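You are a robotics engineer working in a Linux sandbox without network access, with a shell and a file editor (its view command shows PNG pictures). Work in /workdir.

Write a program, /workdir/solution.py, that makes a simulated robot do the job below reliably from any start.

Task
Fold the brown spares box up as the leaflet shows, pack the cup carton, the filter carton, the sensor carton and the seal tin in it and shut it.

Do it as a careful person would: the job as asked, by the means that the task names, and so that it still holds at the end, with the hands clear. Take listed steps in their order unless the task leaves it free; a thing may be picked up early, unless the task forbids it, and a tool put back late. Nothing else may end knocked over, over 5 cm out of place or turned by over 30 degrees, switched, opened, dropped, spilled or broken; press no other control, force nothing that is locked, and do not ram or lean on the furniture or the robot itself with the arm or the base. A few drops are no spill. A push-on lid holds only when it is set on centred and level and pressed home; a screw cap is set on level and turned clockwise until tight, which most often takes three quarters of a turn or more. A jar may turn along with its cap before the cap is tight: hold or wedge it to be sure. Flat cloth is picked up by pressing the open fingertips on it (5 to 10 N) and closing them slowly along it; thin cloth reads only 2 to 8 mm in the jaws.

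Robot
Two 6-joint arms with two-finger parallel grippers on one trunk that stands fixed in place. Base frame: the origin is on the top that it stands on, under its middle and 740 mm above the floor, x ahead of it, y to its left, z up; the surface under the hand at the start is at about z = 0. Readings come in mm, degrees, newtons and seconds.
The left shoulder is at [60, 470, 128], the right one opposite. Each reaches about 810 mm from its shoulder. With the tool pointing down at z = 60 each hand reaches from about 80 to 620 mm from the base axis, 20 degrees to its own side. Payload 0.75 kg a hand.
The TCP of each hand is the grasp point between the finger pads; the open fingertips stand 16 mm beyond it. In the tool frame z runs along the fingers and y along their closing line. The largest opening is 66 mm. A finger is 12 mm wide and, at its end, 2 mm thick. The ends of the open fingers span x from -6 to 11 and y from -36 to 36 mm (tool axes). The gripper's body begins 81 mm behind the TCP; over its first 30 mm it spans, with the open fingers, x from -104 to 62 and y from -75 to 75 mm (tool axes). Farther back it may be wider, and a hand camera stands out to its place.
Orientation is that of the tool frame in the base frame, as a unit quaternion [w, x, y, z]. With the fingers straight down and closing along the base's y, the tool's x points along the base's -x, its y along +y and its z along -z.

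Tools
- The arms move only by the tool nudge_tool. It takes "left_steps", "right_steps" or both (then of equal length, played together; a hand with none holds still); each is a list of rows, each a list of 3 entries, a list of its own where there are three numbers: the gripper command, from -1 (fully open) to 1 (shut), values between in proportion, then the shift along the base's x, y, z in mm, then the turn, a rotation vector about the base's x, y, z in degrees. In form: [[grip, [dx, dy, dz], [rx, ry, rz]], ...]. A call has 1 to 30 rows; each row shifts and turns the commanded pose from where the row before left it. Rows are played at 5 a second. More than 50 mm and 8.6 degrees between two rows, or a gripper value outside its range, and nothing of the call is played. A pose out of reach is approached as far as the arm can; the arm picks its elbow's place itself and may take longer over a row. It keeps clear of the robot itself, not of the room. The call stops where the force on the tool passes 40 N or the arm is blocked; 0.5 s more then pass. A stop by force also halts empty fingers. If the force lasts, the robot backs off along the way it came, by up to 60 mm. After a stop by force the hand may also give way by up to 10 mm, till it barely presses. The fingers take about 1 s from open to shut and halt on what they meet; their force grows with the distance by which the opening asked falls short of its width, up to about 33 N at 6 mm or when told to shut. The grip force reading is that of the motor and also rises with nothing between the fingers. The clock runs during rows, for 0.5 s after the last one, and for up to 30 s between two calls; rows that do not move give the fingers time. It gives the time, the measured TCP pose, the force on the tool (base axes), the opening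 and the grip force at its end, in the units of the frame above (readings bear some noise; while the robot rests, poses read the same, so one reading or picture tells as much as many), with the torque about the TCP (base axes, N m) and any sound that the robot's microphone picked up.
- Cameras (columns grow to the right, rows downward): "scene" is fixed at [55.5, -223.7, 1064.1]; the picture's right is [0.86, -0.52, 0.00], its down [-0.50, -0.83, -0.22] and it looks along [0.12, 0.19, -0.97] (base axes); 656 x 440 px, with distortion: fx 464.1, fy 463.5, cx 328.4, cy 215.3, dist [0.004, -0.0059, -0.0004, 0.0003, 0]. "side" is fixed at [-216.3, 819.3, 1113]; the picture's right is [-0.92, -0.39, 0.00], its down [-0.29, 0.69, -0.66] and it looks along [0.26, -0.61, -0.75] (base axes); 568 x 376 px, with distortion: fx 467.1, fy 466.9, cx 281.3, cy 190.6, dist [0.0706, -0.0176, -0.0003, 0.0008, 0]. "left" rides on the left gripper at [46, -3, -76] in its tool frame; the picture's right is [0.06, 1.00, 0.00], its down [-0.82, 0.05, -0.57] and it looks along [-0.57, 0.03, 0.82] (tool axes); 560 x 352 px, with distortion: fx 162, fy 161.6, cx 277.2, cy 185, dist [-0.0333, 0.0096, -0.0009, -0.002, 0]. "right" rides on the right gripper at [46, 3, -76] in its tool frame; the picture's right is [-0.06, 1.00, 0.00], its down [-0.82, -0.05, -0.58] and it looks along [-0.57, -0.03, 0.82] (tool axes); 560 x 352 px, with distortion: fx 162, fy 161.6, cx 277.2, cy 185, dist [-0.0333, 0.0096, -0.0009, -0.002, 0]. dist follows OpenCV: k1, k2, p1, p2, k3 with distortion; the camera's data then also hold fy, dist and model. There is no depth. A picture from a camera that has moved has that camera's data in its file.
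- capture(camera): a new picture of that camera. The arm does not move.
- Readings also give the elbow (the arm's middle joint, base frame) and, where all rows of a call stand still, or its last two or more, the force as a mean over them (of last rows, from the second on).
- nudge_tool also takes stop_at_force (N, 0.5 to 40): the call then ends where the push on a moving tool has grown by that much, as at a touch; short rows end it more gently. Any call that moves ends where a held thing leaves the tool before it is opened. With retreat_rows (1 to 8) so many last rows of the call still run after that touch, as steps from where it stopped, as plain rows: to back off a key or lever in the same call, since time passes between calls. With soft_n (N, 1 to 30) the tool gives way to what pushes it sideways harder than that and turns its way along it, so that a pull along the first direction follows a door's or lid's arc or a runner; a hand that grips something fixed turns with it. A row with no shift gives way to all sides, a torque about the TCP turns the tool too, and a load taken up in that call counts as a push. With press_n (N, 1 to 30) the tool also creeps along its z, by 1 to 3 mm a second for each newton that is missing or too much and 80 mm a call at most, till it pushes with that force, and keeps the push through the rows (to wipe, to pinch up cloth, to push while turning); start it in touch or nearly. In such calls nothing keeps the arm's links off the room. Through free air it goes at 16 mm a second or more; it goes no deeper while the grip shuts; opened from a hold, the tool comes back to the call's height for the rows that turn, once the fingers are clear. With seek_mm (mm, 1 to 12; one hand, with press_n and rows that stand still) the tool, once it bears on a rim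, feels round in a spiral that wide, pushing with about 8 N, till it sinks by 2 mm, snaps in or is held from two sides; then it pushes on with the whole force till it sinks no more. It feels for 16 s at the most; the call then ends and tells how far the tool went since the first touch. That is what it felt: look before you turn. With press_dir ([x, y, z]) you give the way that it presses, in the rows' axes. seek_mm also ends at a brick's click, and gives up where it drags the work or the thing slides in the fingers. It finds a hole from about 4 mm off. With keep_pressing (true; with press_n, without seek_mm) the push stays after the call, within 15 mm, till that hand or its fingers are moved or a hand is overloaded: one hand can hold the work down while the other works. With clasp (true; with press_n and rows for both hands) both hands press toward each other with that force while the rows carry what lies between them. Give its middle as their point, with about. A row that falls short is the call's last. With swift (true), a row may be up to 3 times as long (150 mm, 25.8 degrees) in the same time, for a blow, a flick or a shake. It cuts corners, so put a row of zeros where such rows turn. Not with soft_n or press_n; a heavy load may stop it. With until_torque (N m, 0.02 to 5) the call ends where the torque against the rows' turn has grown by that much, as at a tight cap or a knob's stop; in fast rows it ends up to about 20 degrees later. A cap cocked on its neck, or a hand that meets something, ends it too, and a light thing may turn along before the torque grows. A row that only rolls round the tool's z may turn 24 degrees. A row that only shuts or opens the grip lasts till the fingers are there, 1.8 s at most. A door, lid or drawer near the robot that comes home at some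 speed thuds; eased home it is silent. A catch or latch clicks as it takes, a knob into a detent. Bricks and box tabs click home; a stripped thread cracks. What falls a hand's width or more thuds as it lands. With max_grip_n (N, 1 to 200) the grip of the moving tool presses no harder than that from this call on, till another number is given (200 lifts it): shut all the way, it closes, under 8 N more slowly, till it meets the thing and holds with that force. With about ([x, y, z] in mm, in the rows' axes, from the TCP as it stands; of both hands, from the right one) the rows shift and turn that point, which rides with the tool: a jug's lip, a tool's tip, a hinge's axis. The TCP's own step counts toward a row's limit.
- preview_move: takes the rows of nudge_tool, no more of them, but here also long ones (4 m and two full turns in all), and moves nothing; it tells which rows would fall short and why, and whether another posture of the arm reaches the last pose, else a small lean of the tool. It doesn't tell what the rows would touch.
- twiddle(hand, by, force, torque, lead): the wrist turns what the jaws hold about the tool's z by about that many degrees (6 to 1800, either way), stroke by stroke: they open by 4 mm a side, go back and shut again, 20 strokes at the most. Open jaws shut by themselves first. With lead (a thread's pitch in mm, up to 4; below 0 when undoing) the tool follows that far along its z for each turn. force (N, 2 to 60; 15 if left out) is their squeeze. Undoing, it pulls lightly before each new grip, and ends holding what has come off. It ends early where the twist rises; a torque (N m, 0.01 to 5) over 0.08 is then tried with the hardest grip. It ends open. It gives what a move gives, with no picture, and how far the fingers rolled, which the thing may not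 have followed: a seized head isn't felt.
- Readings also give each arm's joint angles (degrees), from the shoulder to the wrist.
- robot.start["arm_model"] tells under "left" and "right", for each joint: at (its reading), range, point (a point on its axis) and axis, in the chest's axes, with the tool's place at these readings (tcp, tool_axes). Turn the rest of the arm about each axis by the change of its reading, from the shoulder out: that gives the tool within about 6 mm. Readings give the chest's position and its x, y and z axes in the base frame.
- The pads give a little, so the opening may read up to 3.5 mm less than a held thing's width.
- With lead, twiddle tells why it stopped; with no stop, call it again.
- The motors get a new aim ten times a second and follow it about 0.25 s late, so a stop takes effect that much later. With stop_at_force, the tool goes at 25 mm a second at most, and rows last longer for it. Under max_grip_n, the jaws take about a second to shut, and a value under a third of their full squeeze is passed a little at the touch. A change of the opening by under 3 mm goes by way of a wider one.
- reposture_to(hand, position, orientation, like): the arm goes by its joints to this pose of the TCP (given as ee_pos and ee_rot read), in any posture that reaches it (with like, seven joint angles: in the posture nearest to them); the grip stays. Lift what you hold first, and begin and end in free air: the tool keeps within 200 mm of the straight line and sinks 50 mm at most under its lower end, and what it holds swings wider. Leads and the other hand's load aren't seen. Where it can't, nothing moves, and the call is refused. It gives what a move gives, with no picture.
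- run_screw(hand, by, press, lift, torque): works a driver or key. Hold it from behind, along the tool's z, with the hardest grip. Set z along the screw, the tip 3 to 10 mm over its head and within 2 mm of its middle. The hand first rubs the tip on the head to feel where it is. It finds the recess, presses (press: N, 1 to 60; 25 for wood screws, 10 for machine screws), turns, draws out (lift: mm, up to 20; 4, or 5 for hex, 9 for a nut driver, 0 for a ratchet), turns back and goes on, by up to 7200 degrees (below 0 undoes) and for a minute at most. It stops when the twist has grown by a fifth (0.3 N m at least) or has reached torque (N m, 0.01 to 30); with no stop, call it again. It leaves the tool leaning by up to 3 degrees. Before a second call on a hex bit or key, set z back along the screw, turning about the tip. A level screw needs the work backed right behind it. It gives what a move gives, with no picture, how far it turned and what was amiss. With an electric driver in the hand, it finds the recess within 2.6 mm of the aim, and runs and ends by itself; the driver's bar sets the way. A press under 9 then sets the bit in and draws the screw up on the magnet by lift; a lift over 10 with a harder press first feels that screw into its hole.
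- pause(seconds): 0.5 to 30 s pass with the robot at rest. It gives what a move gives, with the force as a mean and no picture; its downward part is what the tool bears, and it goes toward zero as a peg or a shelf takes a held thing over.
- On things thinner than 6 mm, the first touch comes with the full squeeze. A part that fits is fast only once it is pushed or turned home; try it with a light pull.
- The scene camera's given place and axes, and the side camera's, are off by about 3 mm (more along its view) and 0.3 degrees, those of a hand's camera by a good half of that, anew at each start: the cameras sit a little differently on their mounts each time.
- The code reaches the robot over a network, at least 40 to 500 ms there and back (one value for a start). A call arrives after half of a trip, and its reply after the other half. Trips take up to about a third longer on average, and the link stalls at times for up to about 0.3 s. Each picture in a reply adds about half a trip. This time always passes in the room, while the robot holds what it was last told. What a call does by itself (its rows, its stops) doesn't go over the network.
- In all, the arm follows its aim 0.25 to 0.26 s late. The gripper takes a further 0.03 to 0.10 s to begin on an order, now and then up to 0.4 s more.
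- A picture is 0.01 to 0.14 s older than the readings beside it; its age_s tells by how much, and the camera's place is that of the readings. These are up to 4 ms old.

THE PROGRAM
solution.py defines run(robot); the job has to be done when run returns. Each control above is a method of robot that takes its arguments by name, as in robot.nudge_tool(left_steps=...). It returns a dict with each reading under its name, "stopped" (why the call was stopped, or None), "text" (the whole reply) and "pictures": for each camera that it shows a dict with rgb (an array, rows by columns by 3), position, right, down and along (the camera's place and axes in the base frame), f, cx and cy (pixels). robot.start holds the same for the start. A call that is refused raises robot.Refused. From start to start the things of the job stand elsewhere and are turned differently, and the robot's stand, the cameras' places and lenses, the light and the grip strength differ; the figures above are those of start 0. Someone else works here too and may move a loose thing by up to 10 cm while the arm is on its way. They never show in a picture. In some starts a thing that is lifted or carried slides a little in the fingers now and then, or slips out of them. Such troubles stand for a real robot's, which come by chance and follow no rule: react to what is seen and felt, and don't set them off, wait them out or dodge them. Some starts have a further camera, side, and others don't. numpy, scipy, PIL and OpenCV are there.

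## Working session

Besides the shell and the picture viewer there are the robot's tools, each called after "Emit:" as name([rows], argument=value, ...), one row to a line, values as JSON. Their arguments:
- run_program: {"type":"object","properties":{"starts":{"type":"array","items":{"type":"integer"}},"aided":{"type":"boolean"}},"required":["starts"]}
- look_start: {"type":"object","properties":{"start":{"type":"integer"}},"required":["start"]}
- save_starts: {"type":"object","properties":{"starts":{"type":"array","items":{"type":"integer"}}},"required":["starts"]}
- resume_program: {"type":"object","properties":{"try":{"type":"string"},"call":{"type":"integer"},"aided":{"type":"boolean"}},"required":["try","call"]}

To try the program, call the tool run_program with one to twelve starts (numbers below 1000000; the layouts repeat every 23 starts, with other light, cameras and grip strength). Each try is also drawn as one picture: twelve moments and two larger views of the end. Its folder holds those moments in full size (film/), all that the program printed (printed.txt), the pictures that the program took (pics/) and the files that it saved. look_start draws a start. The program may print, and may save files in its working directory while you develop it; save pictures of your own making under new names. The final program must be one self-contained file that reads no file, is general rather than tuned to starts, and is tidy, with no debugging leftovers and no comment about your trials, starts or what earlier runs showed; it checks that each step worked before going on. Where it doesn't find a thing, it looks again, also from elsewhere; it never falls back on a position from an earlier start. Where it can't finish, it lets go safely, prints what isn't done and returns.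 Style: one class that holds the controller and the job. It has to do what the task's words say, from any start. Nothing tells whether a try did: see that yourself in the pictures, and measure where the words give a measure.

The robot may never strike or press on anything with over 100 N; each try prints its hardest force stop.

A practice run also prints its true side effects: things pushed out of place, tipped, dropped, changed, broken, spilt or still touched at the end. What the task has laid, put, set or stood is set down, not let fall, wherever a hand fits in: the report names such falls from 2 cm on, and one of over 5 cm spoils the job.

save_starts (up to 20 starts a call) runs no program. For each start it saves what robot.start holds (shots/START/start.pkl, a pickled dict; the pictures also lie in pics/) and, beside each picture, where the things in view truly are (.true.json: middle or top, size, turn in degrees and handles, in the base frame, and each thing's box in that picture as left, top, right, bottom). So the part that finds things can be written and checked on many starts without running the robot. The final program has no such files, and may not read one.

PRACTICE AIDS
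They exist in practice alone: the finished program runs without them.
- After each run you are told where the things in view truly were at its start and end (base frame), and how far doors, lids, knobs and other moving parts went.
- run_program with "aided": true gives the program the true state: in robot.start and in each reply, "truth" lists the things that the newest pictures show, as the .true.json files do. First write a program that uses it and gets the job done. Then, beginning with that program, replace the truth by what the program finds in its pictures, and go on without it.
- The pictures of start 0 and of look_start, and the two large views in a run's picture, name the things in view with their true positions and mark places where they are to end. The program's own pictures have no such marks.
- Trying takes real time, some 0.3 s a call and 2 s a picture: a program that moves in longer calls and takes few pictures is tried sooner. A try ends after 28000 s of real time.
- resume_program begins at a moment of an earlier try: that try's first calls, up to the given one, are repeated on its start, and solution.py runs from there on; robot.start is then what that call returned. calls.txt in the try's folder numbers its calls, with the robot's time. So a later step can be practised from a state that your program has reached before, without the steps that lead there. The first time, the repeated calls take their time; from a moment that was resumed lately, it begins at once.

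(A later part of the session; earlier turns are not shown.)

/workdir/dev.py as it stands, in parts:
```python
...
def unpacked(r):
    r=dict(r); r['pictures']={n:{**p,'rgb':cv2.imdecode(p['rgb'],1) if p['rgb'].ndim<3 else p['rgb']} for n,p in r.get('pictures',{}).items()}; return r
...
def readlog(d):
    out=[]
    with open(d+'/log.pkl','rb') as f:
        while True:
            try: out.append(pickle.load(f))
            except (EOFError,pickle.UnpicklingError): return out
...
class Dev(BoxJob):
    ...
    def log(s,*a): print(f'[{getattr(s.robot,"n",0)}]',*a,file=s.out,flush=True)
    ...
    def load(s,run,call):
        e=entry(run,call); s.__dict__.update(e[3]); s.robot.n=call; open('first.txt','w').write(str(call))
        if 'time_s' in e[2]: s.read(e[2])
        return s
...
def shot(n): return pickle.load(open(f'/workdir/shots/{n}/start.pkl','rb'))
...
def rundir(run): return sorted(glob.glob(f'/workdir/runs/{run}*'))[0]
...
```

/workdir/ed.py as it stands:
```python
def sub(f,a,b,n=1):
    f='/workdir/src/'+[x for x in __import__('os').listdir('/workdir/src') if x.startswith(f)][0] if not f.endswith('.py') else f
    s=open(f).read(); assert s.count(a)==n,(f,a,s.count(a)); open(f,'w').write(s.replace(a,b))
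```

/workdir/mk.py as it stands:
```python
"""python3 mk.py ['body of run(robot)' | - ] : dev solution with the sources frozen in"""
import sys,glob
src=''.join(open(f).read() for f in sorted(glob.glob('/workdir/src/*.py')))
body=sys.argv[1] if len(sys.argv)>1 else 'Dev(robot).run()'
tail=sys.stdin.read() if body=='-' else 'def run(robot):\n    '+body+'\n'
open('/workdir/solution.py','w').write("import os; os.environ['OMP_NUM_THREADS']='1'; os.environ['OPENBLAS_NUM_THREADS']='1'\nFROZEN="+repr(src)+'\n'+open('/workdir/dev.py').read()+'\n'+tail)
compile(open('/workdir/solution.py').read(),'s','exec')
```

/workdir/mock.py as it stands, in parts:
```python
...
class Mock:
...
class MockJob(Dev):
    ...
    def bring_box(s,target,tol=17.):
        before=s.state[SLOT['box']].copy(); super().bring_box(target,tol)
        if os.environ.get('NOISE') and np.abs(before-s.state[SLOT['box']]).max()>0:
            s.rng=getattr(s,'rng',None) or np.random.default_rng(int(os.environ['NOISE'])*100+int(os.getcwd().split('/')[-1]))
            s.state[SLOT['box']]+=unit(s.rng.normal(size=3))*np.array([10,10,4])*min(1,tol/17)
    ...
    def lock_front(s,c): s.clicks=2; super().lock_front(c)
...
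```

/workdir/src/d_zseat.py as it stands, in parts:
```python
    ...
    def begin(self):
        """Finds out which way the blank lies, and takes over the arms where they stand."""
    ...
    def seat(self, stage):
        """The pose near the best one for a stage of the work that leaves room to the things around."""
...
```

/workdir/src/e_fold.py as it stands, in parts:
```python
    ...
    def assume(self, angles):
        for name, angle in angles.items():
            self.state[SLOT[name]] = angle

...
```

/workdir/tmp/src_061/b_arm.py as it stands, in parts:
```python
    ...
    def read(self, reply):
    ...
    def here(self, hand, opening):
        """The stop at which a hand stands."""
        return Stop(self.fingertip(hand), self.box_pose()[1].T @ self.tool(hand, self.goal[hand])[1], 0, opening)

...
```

```bash
cd /workdir; grep -v "look for" runs/064_start193/out.txt | cut -c1-150 | head -30; python3 show.py 064_start193 449 470 | cut -c1-140 | grep -v "capture\|pause"
```

```text
[437] STEP 14 pack cup carton t 920 box [188.1  70.4   6.1]
[438] choose right 20.0 (1,) None
[442]   look r [-2.5 88.8 -0.6] moved 90 cpu 0.9 dbox [ 9.5 -8.9  1.2] back 2/33 be+ 75/88
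[442] TROUBLE the box has moved
[448]   look moved 22 cpu 1.2 dbox [6.1 7.1 0.1] flap 63/59
[451] choose right 20.0 (1,) None
[455]   look r [ 27.7 -18.5  -3. ] moved 35 cpu 0.8 dbox [ 7.1 -0.2 -0.2] back -1/30 be+ 75/88
[455] TROUBLE the box has moved
[464]   look moved 13 cpu 1.1 dbox [8.2 8.6 1.3] lid 12/6 be+ 75/88
[467] choose right 20.0 (1,) None
[471]   look r [26.2 -7.5  0.2] moved 31 cpu 0.8 dbox [  9.1 -12.4   2. ] back 3/34 be+ 75/88
[471] TROUBLE the box has moved
[477]   look moved 4 cpu 1.1 dbox [ 8.5 -9.2  0.8] back -4/34 lid 12/6 flap 63/59 be+ 75/88
[480] choose right 20.0 (1,) None
[484]   look r [ 9.5 -6.6 -2.2] moved 13 cpu 0.7 dbox [  9.4 -12.1   2. ] back -4/33 be+ 75/88
[486] TROUBLE the right hand does not hold the front wall
[495]   look moved 39 cpu 1.0 dbox [ 9.6 -5.   1.2] back -4/30 lid 17/8 flap 64/59 be+ 75/87
[498] choose right 20.0 (1,) None
[502]   look r [ 40.  -30.1  -0.8] moved 49 cpu 0.8 dbox [14.1 10.4 -0.2] back -4/30 flap 64/59 be+ 75/87
[502] TROUBLE the box has moved
[506] END t 1021 dbox [13.1  9.4 -0.2] back -4/30 lid 17/8 flap 64/59 be+ 75/87
451 _box5.draw_box7.withdraw2.travel38 l [96.9 224.9 280.7] err[1 -1 -1] F[-4 8 -10] w23.7 box[205 -42 6 29] rim=81 back=29 lid=6 flap=59 s+
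452 _box8.prepare2.approach11.travel38 r [-0.5 -70.2 77.3] err[0 -2 -1] F[2 1 6] w33.5 box[190 -20 -3 22] front=90 inner=98 s-=89 fe-=90 be-
456 back_off11.reposture5 box[190 -15 -4 30]
457 back_off10.release2.relax3 r [27.2 -89. 73.8] err[0 0 0] F[1 3 0] w33.5 box[190 -15 -4 30]
458 back_off10.release4 r [27.3 -88.8 73.9] err[0 0 0] F[0 0 0] w49.4 box[189 -11 -4 30]
459 back_off10.release5 r [27.7 -88.2 129.2] err[0 0 0] F[0 0 -7] w49.8 box[189 -11 -4 30]
460 back_off11.reposture5 box[189 -11 -4 30]
461 ack_off12.park3.withdraw2.travel38 r [212.4 -321. 286.7] err[-1 0 0] F[1 0 -4] w49.8 box[189 -11 -4 30]
462 ack_off12.park3.withdraw2.travel38 l [169. 385.4 280.2] err[1 1 -1] F[7 -2 4] w23.7 box[189 -11 -4 30]
467 _box5.draw_box7.withdraw2.travel38 l [75.6 205.1 279.7] err[-1 -1 -2] F[7 -6 5] w23.7 box[189 -11 -4 30]
468 _box8.prepare2.approach11.travel38 r [-0.5 -69.5 77.9] err[0 -1 0] F[1 2 5] w33.6 box[176 22 -15 34] back=31
```

View /workdir/runs/064_start193/film.png

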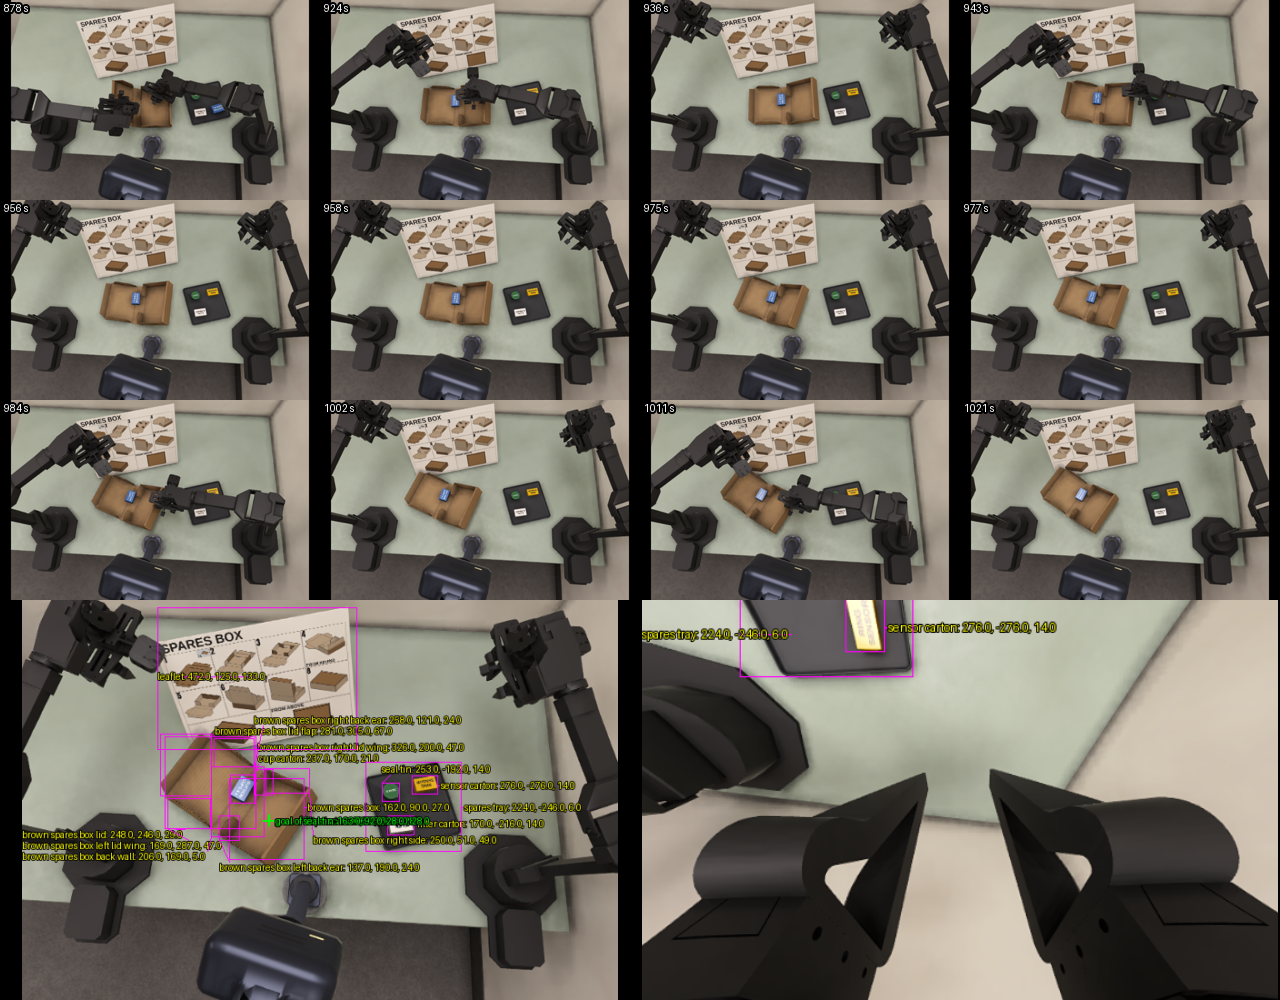

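```bash
cd /workdir; cat > tmp/q.py <<'E'
from mock import *
os.makedirs('tmp/mock/far',exist_ok=True); os.chdir('tmp/mock/far')
for pose in ((160,218,16),(184,223,14),(200,190,-10),(195,160,0)):
    open('out.txt','w'); m=Mock(shot(9)); j=MockJob(m); j.begin()
    n,d=pickle.load(open('/workdir/tmp/mock/9/ck_14.pkl','rb'))
    j.state,j.clicks=d['state'].copy(),2; j.assume({'box':pose})
    try: j.bring_box(j.seat('lid'),10.); print(pose,'ok',j.state[SLOT['box']])
    except Trouble as t: print(pose,t)
    print(' ',' | '.join(l.strip()[:70] for l in open('out.txt') if 'choose' in l or 'CARD' in l or 'CLOSE' in l))
E
python3 -c "import sys; sys.path.insert(0,'.'); exec(open('tmp/q.py').read())"; python3 mk.py - <<'E'
def run(robot):
    j=Dev(robot).load('061_start186',224)
    move=j.move; n=[0]
    def skipping(*a,**k):
        n[0]+=1
        if n[0]>2: move(*a,**k)
    j.move=skipping; j.log('width',j.width)
    try: j.lock_front(1)
    except Trouble as t: j.log('TROUBLE',t)
    j.log('clicks', j.clicks)
E
```

```text
(160, 218, 16) ok [195.   0.   3.]
  [7] choose left 20.0 (1,) None | [10] CARD left {'lid': (0, [-40, 60, -75]), 'flap': (0, [-40, 60, -105
(184, 223, 14) ok [195.   0.   3.]
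  [7] choose left 20.0 (1,) None | [10] CARD left {'lid': (0, [-40, 60, -75]), 'flap': (0, [-40, 60, -105
(200, 190, -10) ok [195.   0.   3.]
  [7] choose left 20.0 (1,) None | [10] CARD left {'lid': (0, [-10, 75, -75]), 'flap': (0, [-10, 75, -105
(195, 160, 0) ok [195.   0.   3.]
  [7] choose right 20.0 (1,) None
```

Emit:
resume_program(try="061_start186", call=224, aided=true)

```text
start 186: the program ran to its end; ended at 525 s after 4 calls; force stops 0; side effects: sb box is still touched; sb box front is still touched; sb box inner is still touched; picture: runs/065_start186/film.png
truly, at the start (base frame, mm): brown spares box middle [179.0, -135.0, 2.0], turned -145.0 degrees; cup carton middle [260.0, 365.0, 15.0], turned -74.0 degrees; brown spares box inside top [180.0, -136.0, 3.0], turned -145.0 degrees; filter carton middle [280.0, 280.0, 14.0], turned -83.0 degrees; sensor carton middle [177.0, 347.0, 14.0], turned -81.0 degrees; seal tin middle [195.0, 261.0, 14.0], turned -78.0 degrees; brown spares box left front ear middle [221.0, 15.0, 2.0], turned to -0.0 degrees (shut 90.0, open 0.0); brown spares box left side middle [278.0, -65.0, 2.0], turned to 0.0 degrees (shut 90.0, open 0.0); brown spares box left back ear middle [333.0, -142.0, 2.0], turned to 0.0 degrees (shut 90.0, open 0.0); brown spares box front wall middle [124.0, -56.0, 2.0], turned to -0.0 degrees (shut 90.0, open 0.0); brown spares box wall top middle [108.0, -34.0, 2.0], turned to -0.0 degrees (shut 90.0, open 0.0); brown spares box inner wall middle [92.0, -12.0, 2.0], turned to -0.0 degrees (shut 90.0, open 0.0); brown spares box back wall middle [235.0, -213.0, 2.0], turned to -0.0 degrees (shut 90.0, open 0.0); brown spares box left lid wing middle [379.0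, -225.0, 2.0], turned to 0.0 degrees (shut 90.0, open 0.0); spares tray middle [227.0, 314.0, 6.0], turned -78.0 degrees; brown spares box lid middle [287.0, -286.0, 2.0], turned to -0.0 degrees (shut 90.0, open 0.0)
truly, at the end (base frame, mm): brown spares box middle [203.0, -75.0, 2.0], turned -177.0 degrees; cup carton middle [260.0, 365.0, 15.0], turned -74.0 degrees; brown spares box inside top [203.0, -76.0, 4.0], turned -177.0 degrees; filter carton middle [280.0, 280.0, 14.0], turned -83.0 degrees; sensor carton middle [177.0, 347.0, 14.0], turned -81.0 degrees; seal tin middle [195.0, 261.0, 14.0], turned -78.0 degrees; brown spares box front wall middle [200.0, 0.0, 26.0], turned to 83.4 degrees (shut 90.0, open 0.0); brown spares box inner wall middle [201.0, -19.0, 42.0], turned to 106.4 degrees (shut 90.0, open 0.0); brown spares box wall top middle [200.0, 1.0, 53.0], turned to 28.2 degrees (shut 90.0, open 0.0); brown spares box left side middle [300.0, -70.0, 26.0], turned to 89.3 degrees (shut 90.0, open 0.0); brown spares box left back ear middle [277.0, -144.0, 26.0], turned to 80.0 degrees (shut 90.0, open 0.0); brown spares box right side middle [106.0, -79.0, 27.0], turned to 89.3 degrees (shut 90.0, open 0.0); brown spares box back wall middle [208.0, -170.0, 2.0], turned to -0.1 degrees (shut 90.0, open 0.0); brown spares box right back ear middle [137.0, -151.0, 27.0], turned to 80.4 degrees (shut 90.0, open 0.0); brown spares box lid middle [212.0, -261.0, 2.0], turned to -0.0 degrees (shut 90.0, open 0.0); brown spares box left lid wing middle [322.0, -258.0, 2.0], turned to 0.4 degrees (shut 90.0, open 0.0)
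truly, parts that move: brown spares box left front ear turns from 90 (shut) to 0 (open) degrees: -0 at the start, -0 to 89.6 on the way, 89.2 at the end; brown spares box left side turns from 90 (shut) to 0 (open) degrees: 0 at the start, 0 to 91.2 on the way, 89.3 at the end; brown spares box left back ear turns from 90 (shut) to 0 (open) degrees: 0 at the start, 0 to 80.4 on the way, 80 at the end; brown spares box front wall turns from 90 (shut) to 0 (open) degrees: -0 at the start, -0 to 88.7 on the way, 83.4 at the end; brown spares box wall top turns from 90 (shut) to 0 (open) degrees: -0 at the start, -0 to 96.9 on the way, 28.2 at the end; brown spares box inner wall turns from 90 (shut) to 0 (open) degrees: -0 at the start, -0 to 106.4 on the way, 106.4 at the end; brown spares box back wall turns from 90 (shut) to 0 (open) degrees: -0 at the start, -0.5 to 0.1 on the way, -0.1 at the end; brown spares box left lid wing turns from 90 (shut) to 0 (open) degrees: 0 at the start, 0 to 0.4 on the way, 0.4 at the end
```

```bash
cd /workdir; cat runs/065_start186/out.txt | cut -c1-150; python3 show.py 065_start186 225 228 | cut -c1-150; ls runs/065_start186/film; cat > tmp/q.py <<'E'
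from dev import *
L=readlog(rundir('061_start186'))
ims=[]
for i in range(228,237):
    if L[i][0]=='capture': ims.append(unpacked(L[i][2])['pictures'][L[i][1]['camera']]['rgb'])
E

```

```text
[224] width {'left': 20.3, 'right': 34.0}
[228] TROUBLE the left hand does not hold the folded front wall
[228] clicks 0
225 lock_front12 r [46.9 -82.6 5.3] err[-1 0 -4] F[1 8 12] w36.5 box[202 75 -3 0] front=83 rim=31 inner=104 s-=89 be-=80 s+=89 fe+=89 be+=80
226 lock_front15 r [48.3 -82.7 5.9] err[1 0 -1] F[-5 -17 0] w36.2 box[203 75 -3 0]
227 lock_front15 r [48.1 -83.6 5.3] err[0 -1 -2] F[-4 -16 0] w36.3 box[203 74 -3 0] rim=29 inner=106
228 lock_front15 r [48.2 -83. 5.8] err[0 -1 -1] F[-6 -16 0] w36.1 box[203 75 -3 0]
00_497s.png
01_497s.png
02_497s.png
03_525s.png
04_525s.png
05_525s.png
06_525s.png
07_525s.png
08_525s.png
09_525s.png
10_525s.png
11_525s.png
```

View /workdir/runs/065_start186/film.png

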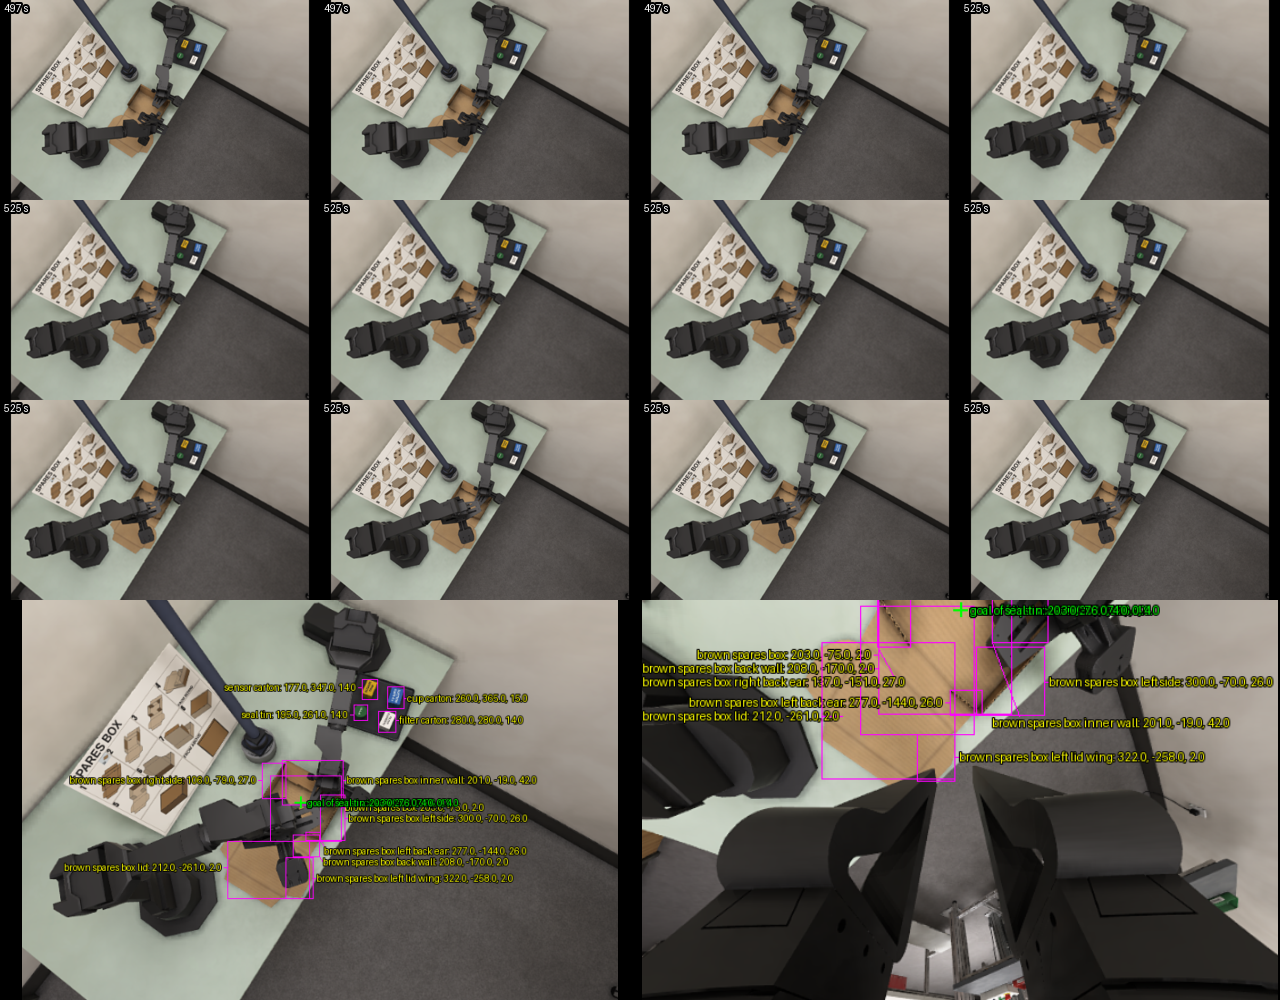

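```bash
cd /workdir; cat > tmp/e.py <<'E'
from ed import sub
sub('e_', '''            self.move("right", [self.here("right", wide)] * 2 + [at(wide, 24.0)] + [at(0.0, 24.0)] * 5 + [at(0.0, 9.0, -6.0)], 4.0)
''', '''            self.move("right", [self.here("right", wide)] * 2 + [at(wide, 40.0)] + [at(0.0, 38.0)] * 3 + [at(0.0, 30.0)] * 3, 4.0)
            self.move("right", [self.here("right", 16.0)] * 2 + [at(16.0, 7.0)] + [at(0.0, 7.0)] * 5, 4.0)
''')
E
python3 -c "import sys; sys.path.insert(0,'.'); exec(open('tmp/e.py').read())"; python3 mk.py - <<'E'
def run(robot):
    j=Dev(robot).load('061_start186',224)
    move=j.move; n=[0]
    def skipping(*a,**k):
        n[0]+=1
        if n[0]>2: move(*a,**k)
    j.move=skipping; j.log('width',j.width)
    try: j.lock_front(1)
    except Trouble as t: j.log('TROUBLE',t)
    j.log('clicks', j.clicks)
E
```

```text
(no output)
```

Emit:
resume_program(try="061_start186", call=224, aided=true)

```text
start 186: the program ran to its end; ended at 530 s after 5 calls; force stops 0; side effects: sb box is still touched; sb box front is still touched; sb box inner is still touched; picture: runs/066_start186/film.png
truly, at the start (base frame, mm): brown spares box middle [179.0, -135.0, 2.0], turned -145.0 degrees; cup carton middle [260.0, 365.0, 15.0], turned -74.0 degrees; brown spares box inside top [180.0, -136.0, 3.0], turned -145.0 degrees; filter carton middle [280.0, 280.0, 14.0], turned -83.0 degrees; sensor carton middle [177.0, 347.0, 14.0], turned -81.0 degrees; seal tin middle [195.0, 261.0, 14.0], turned -78.0 degrees; brown spares box left front ear middle [221.0, 15.0, 2.0], turned to -0.0 degrees (shut 90.0, open 0.0); brown spares box left side middle [278.0, -65.0, 2.0], turned to 0.0 degrees (shut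 90.0, open 0.0); brown spares box left back ear middle [333.0, -142.0, 2.0], turned to 0.0 degrees (shut 90.0, open 0.0); brown spares box front wall middle [124.0, -56.0, 2.0], turned to -0.0 degrees (shut 90.0, open 0.0); brown spares box wall top middle [108.0, -34.0, 2.0], turned to -0.0 degrees (shut 90.0, open 0.0); brown spares box inner wall middle [92.0, -12.0, 2.0], turned to -0.0 degrees (shut 90.0, open 0.0); brown spares box back wall middle [235.0, -213.0, 2.0], turned to -0.0 degrees (shut 90.0, open 0.0); brown spares box left lid wing middle [379.0, -225.0, 2.0], turned to 0.0 degrees (shut 90.0, open 0.0); spares tray middle [227.0, 314.0, 6.0], turned -78.0 degrees; brown spares box lid middle [287.0, -286.0, 2.0], turned to -0.0 degrees (shut 90.0, open 0.0)
truly, at the end (base frame, mm): brown spares box middle [203.0, -75.0, 2.0], turned -177.0 degrees; cup carton middle [260.0, 365.0, 15.0], turned -74.0 degrees; brown spares box inside top [203.0, -77.0, 4.0], turned -177.0 degrees; filter carton middle [280.0, 280.0, 14.0], turned -83.0 degrees; sensor carton middle [177.0, 347.0, 14.0], turned -81.0 degrees; seal tin middle [195.0, 261.0, 14.0], turned -78.0 degrees; brown spares box front wall middle [199.0, -1.0, 26.0], turned to 83.4 degrees (shut 90.0, open 0.0); brown spares box inner wall middle [200.0, -19.0, 42.0], turned to 108.3 degrees (shut 90.0, open 0.0); brown spares box wall top middle [199.0, 0.0, 53.0], turned to 25.9 degrees (shut 90.0, open 0.0); brown spares box left side middle [299.0, -70.0, 26.0], turned to 89.4 degrees (shut 90.0, open 0.0); brown spares box left back ear middle [277.0, -145.0, 26.0], turned to 80.0 degrees (shut 90.0, open 0.0); brown spares box right side middle [106.0, -80.0, 26.0], turned to 89.4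 degrees (shut 90.0, open 0.0); brown spares box back wall middle [208.0, -171.0, 2.0], turned to 0.0 degrees (shut 90.0, open 0.0); brown spares box right back ear middle [137.0, -152.0, 26.0], turned to 80.4 degrees (shut 90.0, open 0.0); brown spares box lid middle [212.0, -261.0, 2.0], turned to 0.0 degrees (shut 90.0, open 0.0); brown spares box left lid wing middle [323.0, -259.0, 2.0], turned to 0.4 degrees (shut 90.0, open 0.0)
truly, parts that move: brown spares box left front ear turns from 90 (shut) to 0 (open) degrees: -0 at the start, -0 to 89.6 on the way, 89.2 at the end; brown spares box left side turns from 90 (shut) to 0 (open) degrees: 0 at the start, 0 to 91.2 on the way, 89.4 at the end; brown spares box left back ear turns from 90 (shut) to 0 (open) degrees: 0 at the start, 0 to 80.4 on the way, 80 at the end; brown spares box front wall turns from 90 (shut) to 0 (open) degrees: -0 at the start, -0 to 88.7 on the way, 83.4 at the end; brown spares box wall top turns from 90 (shut) to 0 (open) degrees: -0 at the start, -0 to 96.9 on the way, 25.9 at the end; brown spares box inner wall turns from 90 (shut) to 0 (open) degrees: -0 at the start, -0 to 108.3 on the way, 108.3 at the end; brown spares box back wall turns from 90 (shut) to 0 (open) degrees: -0 at the start, -1.6 to 0.1 on the way, 0 at the end; brown spares box left lid wing turns from 90 (shut) to 0 (open) degrees: 0 at the start, 0 to 0.4 on the way, 0.4 at the end
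```

```bash
cd /workdir; d=$(ls runs | tail -1); cat runs/$d/out.txt | cut -c1-150; python3 show.py $d 225 232 | cut -c1-150
```

```text
[224] width {'left': 20.3, 'right': 34.0}
[229] TROUBLE the left hand does not hold the folded front wall
[229] clicks 0
225 lock_front12 r [47.2 -81.7 28.8] err[-1 1 -1] F[0 3 4] w36.5 box[202 76 -3 0] front=83 rim=30 inner=104 back=-2 s-=89 be-=80 s+=89 fe+=89 be+=80
226 lock_front13 r [47.7 -81.4 5.9] err[0 1 -1] F[6 19 -2] w36.2 box[203 77 -3 0] rim=28 inner=106 back=-0
227 lock_front16 r [48.4 -82.9 6.] err[1 0 -1] F[-4 -16 0] w36.3 box[203 75 -3 0] rim=27 inner=107
228 lock_front16 r [48.2 -82.6 6.] err[0 0 -1] F[-5 -17 1] w36.0 box[203 75 -3 0]
229 lock_front16 r [47.5 -82.5 5.8] err[0 0 -1] F[-3 -13 2] w35.7 box[203 75 -3 0]
```

```bash
cd /workdir && ls src && grep -n "def lock_front" -A75 src/e_fold.py
```

```text
a_head.py
b_arm.py
c_see.py
c_zfind.py
d_room.py
d_zseat.py
e_fold.py
f_lid.py
g_job.py
216:    def lock_front(self, closing):
217-        """Squeezes the foot of the inner wall to the front wall, so that its tabs slide to their slots, then strokes and presses them in.
218-        Where the wall's edge sticks on the pad, the fingers take hold higher up."""
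219-        def at(opening, height, push=0.0, tilt=0.0):
220-            point = np.array([u, outer + max(opening, 9.0) / 2, height])
221-            return Stop(point, lean(0, tilt, [0, closing, 0]), 0, opening, (0.0, 0.0, push))
222-
223-        u, outer, _ = self.fingertip("right", -closing)
224-        self.move("right", [at(self.grip["right"], 7.0, -6.0)], 3.0)
225-        self.move("right", [at(opening, 7.0) for opening in np.arange(24.0, -1.0, -4.0).repeat(2)] + [at(0.0, 7.0)] * 3)
226-        if self.width["right"] > 20.0:
227-            wide = self.width["right"] + 6.0
228-            self.move("right", [self.here("right", wide)] * 2 + [at(wide, 40.0)] + [at(0.0, 38.0)] * 3 + [at(0.0, 30.0)] * 3, 4.0)
229-            self.move("right", [self.here("right", 16.0)] * 2 + [at(16.0, 7.0)] + [at(0.0, 7.0)] * 5, 4.0)
230-        for _ in range(3):
231-            if self.width["right"] > 10.5:
232-                self.move("right", [at(0.0, 9.0, 3.0, -12.0), at(0.0, 7.0)], 3.0)
233-        self.check_grip("right", "folded front wall", 8.0)
234-        outer = self.fingertip("right", -closing)[1]
235-        for height, squeeze in ((7.0, 11), (24.0, 11), (16.0, 15), (24.0, 19)):
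236-            if not self.clicks:
237-                if height > 7.0:
238-                    self.move("right", [self.here("right", 15.0)] * 2 + [at(15.0, height)], 6.0)
239-                self.move("right", [at(0.0, height)] * 5, max_grip_n=squeeze)
240-                self.move("right", [at(0.0, height - 3.5, -11.0)] * 2, 2.0)
241-        loose = self.here("right", 18.0)
242-        self.move("right", [loose] * 3 + [loose._replace(point=at(4.0, 62.0).point)] + [at(4.0, 62.0)] * 2, 8.0, max_grip_n=200)
243-        self.move("right", [at(4.0, 51.0)] + [at(4.0, 50.5, -10.0)] * 2 + [at(4.0, 62.0)], 3.0)
244-        if not self.clicks:
245-            raise Trouble("the tabs of the inner wall did not click")
```

```bash
cd /workdir && diff -r tmp/src_061 src | head -220
```

```text
diff -r tmp/src_061/c_see.py src/c_see.py
302,306c302,307
<         mismatch, kept = self.mismatch(fixed), (self.state, self.cover)
<         if mismatch > 0.07:
<             refit({name: self.angle(name) for name in doubtful}, self.find_box(fixed, start[SLOT["box"]], 130.0, 50)[1])
<             if self.mismatch(fixed) > 0.8 * mismatch:
<                 self.state, self.cover = kept
---
>         fits = [(0.8 * self.mismatch(fixed), self.state, self.cover)]
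>         for shape in (start, self.state) if self.mismatch(fixed) > 0.07 else ():
>             self.state = shape.copy()
>             refit({name: self.angle(name) for name in doubtful}, self.find_box(fixed, start[SLOT["box"]], 150.0, 50)[1])
>             fits.append((self.mismatch(fixed), self.state, self.cover))
>         _, self.state, self.cover = min(fits, key=lambda entry: entry[0])
diff -r tmp/src_061/d_zseat.py src/d_zseat.py
119c119
<         """Pinches the front wall and draws the box to a pose."""
---
>         """Pinches the front wall with a hand that reaches it, and draws the box to a pose."""
124,128c124,129
<         self.withdraw("left")
<         stops = self.prepare("right", plan)
<         self.move("right", stops[1:2], 15.0, True)
<         self.move("right", stops[2:] * 4)
<         self.check_grip("right", "front wall", 10.0)
---
>         hand = "right" if any(self.swept("right", plan(closing))[0] for closing in (1, -1)) else "left"
>         self.withdraw(OTHER[hand])
>         stops = self.prepare(hand, plan)
>         self.move(hand, stops[1:2], 15.0, True)
>         self.move(hand, stops[2:] * 4)
>         self.check_grip(hand, "front wall", 10.0)
130,131c131,132
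<         self.move("right", stops[2:], 9.0)
<         self.release("right", 34.0)
---
>         self.move(hand, stops[2:], 9.0)
>         self.release(hand, 34.0)
diff -r tmp/src_061/e_fold.py src/e_fold.py
217c217,218
<         """Squeezes the foot of the inner wall to the front wall, so that its tabs slide to their slots, then strokes and presses them in."""
---
>         """Squeezes the foot of the inner wall to the front wall, so that its tabs slide to their slots, then strokes and presses them in.
>         Where the wall's edge sticks on the pad, the fingers take hold higher up."""
224a226,229
>         if self.width["right"] > 20.0:
>             wide = self.width["right"] + 6.0
>             self.move("right", [self.here("right", wide)] * 2 + [at(wide, 40.0)] + [at(0.0, 38.0)] * 3 + [at(0.0, 30.0)] * 3, 4.0)
>             self.move("right", [self.here("right", 16.0)] * 2 + [at(16.0, 7.0)] + [at(0.0, 7.0)] * 5, 4.0)
diff -r tmp/src_061/g_job.py src/g_job.py
26c26,27
<         One that stands on edge is rolled over on the way. A second try grips high, above the rim of the tray."""
---
>         It passes high enough to clear the wall even if it has slid to the fingertips. One that stands on edge is rolled over
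>         on the way. A second try grips high, above the rim of the tray."""
41c42
<         low, high, play = TRAY + deep, 70.0 + deep, 14.0 if inside else 20.0
---
>         low, high, play = TRAY + deep, 90.0 + deep, 14.0 if inside else 20.0
43c44
<                 at(0, np.interp(source[1], [-220.0, -150.0], [high - 32.0, high])), at(0.5, high), at(1, high),
---
>                 at(0, np.interp(source[1], [-220.0, -150.0], [high - 50.0, high])), at(0.5, high), at(1, high),
95c96,97
<             if expected and now.size == before.size and np.linalg.norm(now.middle - before.middle) < 15.0:
---
>             stops = self.packing_plan(name, grip[0], grip[1] + (now.yaw - before.yaw + 90.0) % 180.0 - 90.0, *grip[2:])
>             if expected and now.size == before.size and np.linalg.norm(now.middle - before.middle) < 15.0 and self.close_in(name, stops):
99c101,102
<         self.carry(name, (grip[0], grip[1] + (now.yaw - before.yaw + 90.0) % 180.0 - 90.0, *grip[2:]))
---
>         self.carry(name, stops, now.size[grip[0]])
>         self.look("right")
105,107c108,110
<     def carry(self, name, grip):
<         """Takes a spare with a grip, from above it, and sets it down in its berth."""
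<         stops = self.packing_plan(name, *grip)
---
>     def close_in(self, name, stops):
>         """Brings the open fingers just above a spare and gives whether it is still there. If it is not, takes them back up."""
>         middle = self.spares[name].middle
108a112,127
>         if self.tries or self.find_spare(name, self.capture("right"), middle, 45.0, 0.3) and np.linalg.norm(self.spares[name].middle - middle) < 10.0:
>             return True
>         self.move("right", stops[:1], 12.0, True)
>         return False
> 
>     def lower(self, stop):
>         """Lowers a held spare to a stop in stages, and no farther once it bears on the floor. Gives by how much the hand stays above."""
>         for height in (32.0, 24.0, 16.0, 8.0, 0.0):
>             before = self.fingertip("right")[2]
>             self.move("right", [stop._replace(point=stop.point + [0.0, 0.0, height])], 10.0 if height > 30.0 else 4.0, again=0)
>             if before - self.fingertip("right")[2] < 3.0:
>                 return height + 6.0
>         return 0.0
> 
>     def carry(self, name, stops, width):
>         """Takes a spare of this width along the stops of a packing plan, from just above it, and sets it down in its berth."""
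111c130
<         width = self.spares.pop(name).size[grip[0]]
---
>         del self.spares[name]
119,120c138
<         self.move("right", [stops[7]._replace(point=stops[7].point + [0.0, 0.0, 26.0])], 10.0, again=0)
<         self.move("right", stops[7:8], 4.0, again=0)
---
>         height = self.lower(stops[7])
122c140
<         self.move("right", stops[8:9] * 3, max_grip_n=200)
---
>         self.move("right", [stops[8]._replace(point=stops[8].point + [0.0, 0.0, height])] * 3, max_grip_n=200)
176c194
<             yield f"pack the {name}", "lid", self.pack, (name,), []
---
>             yield f"pack the {name}", "lid", self.pack, (name,), ["back"]
```

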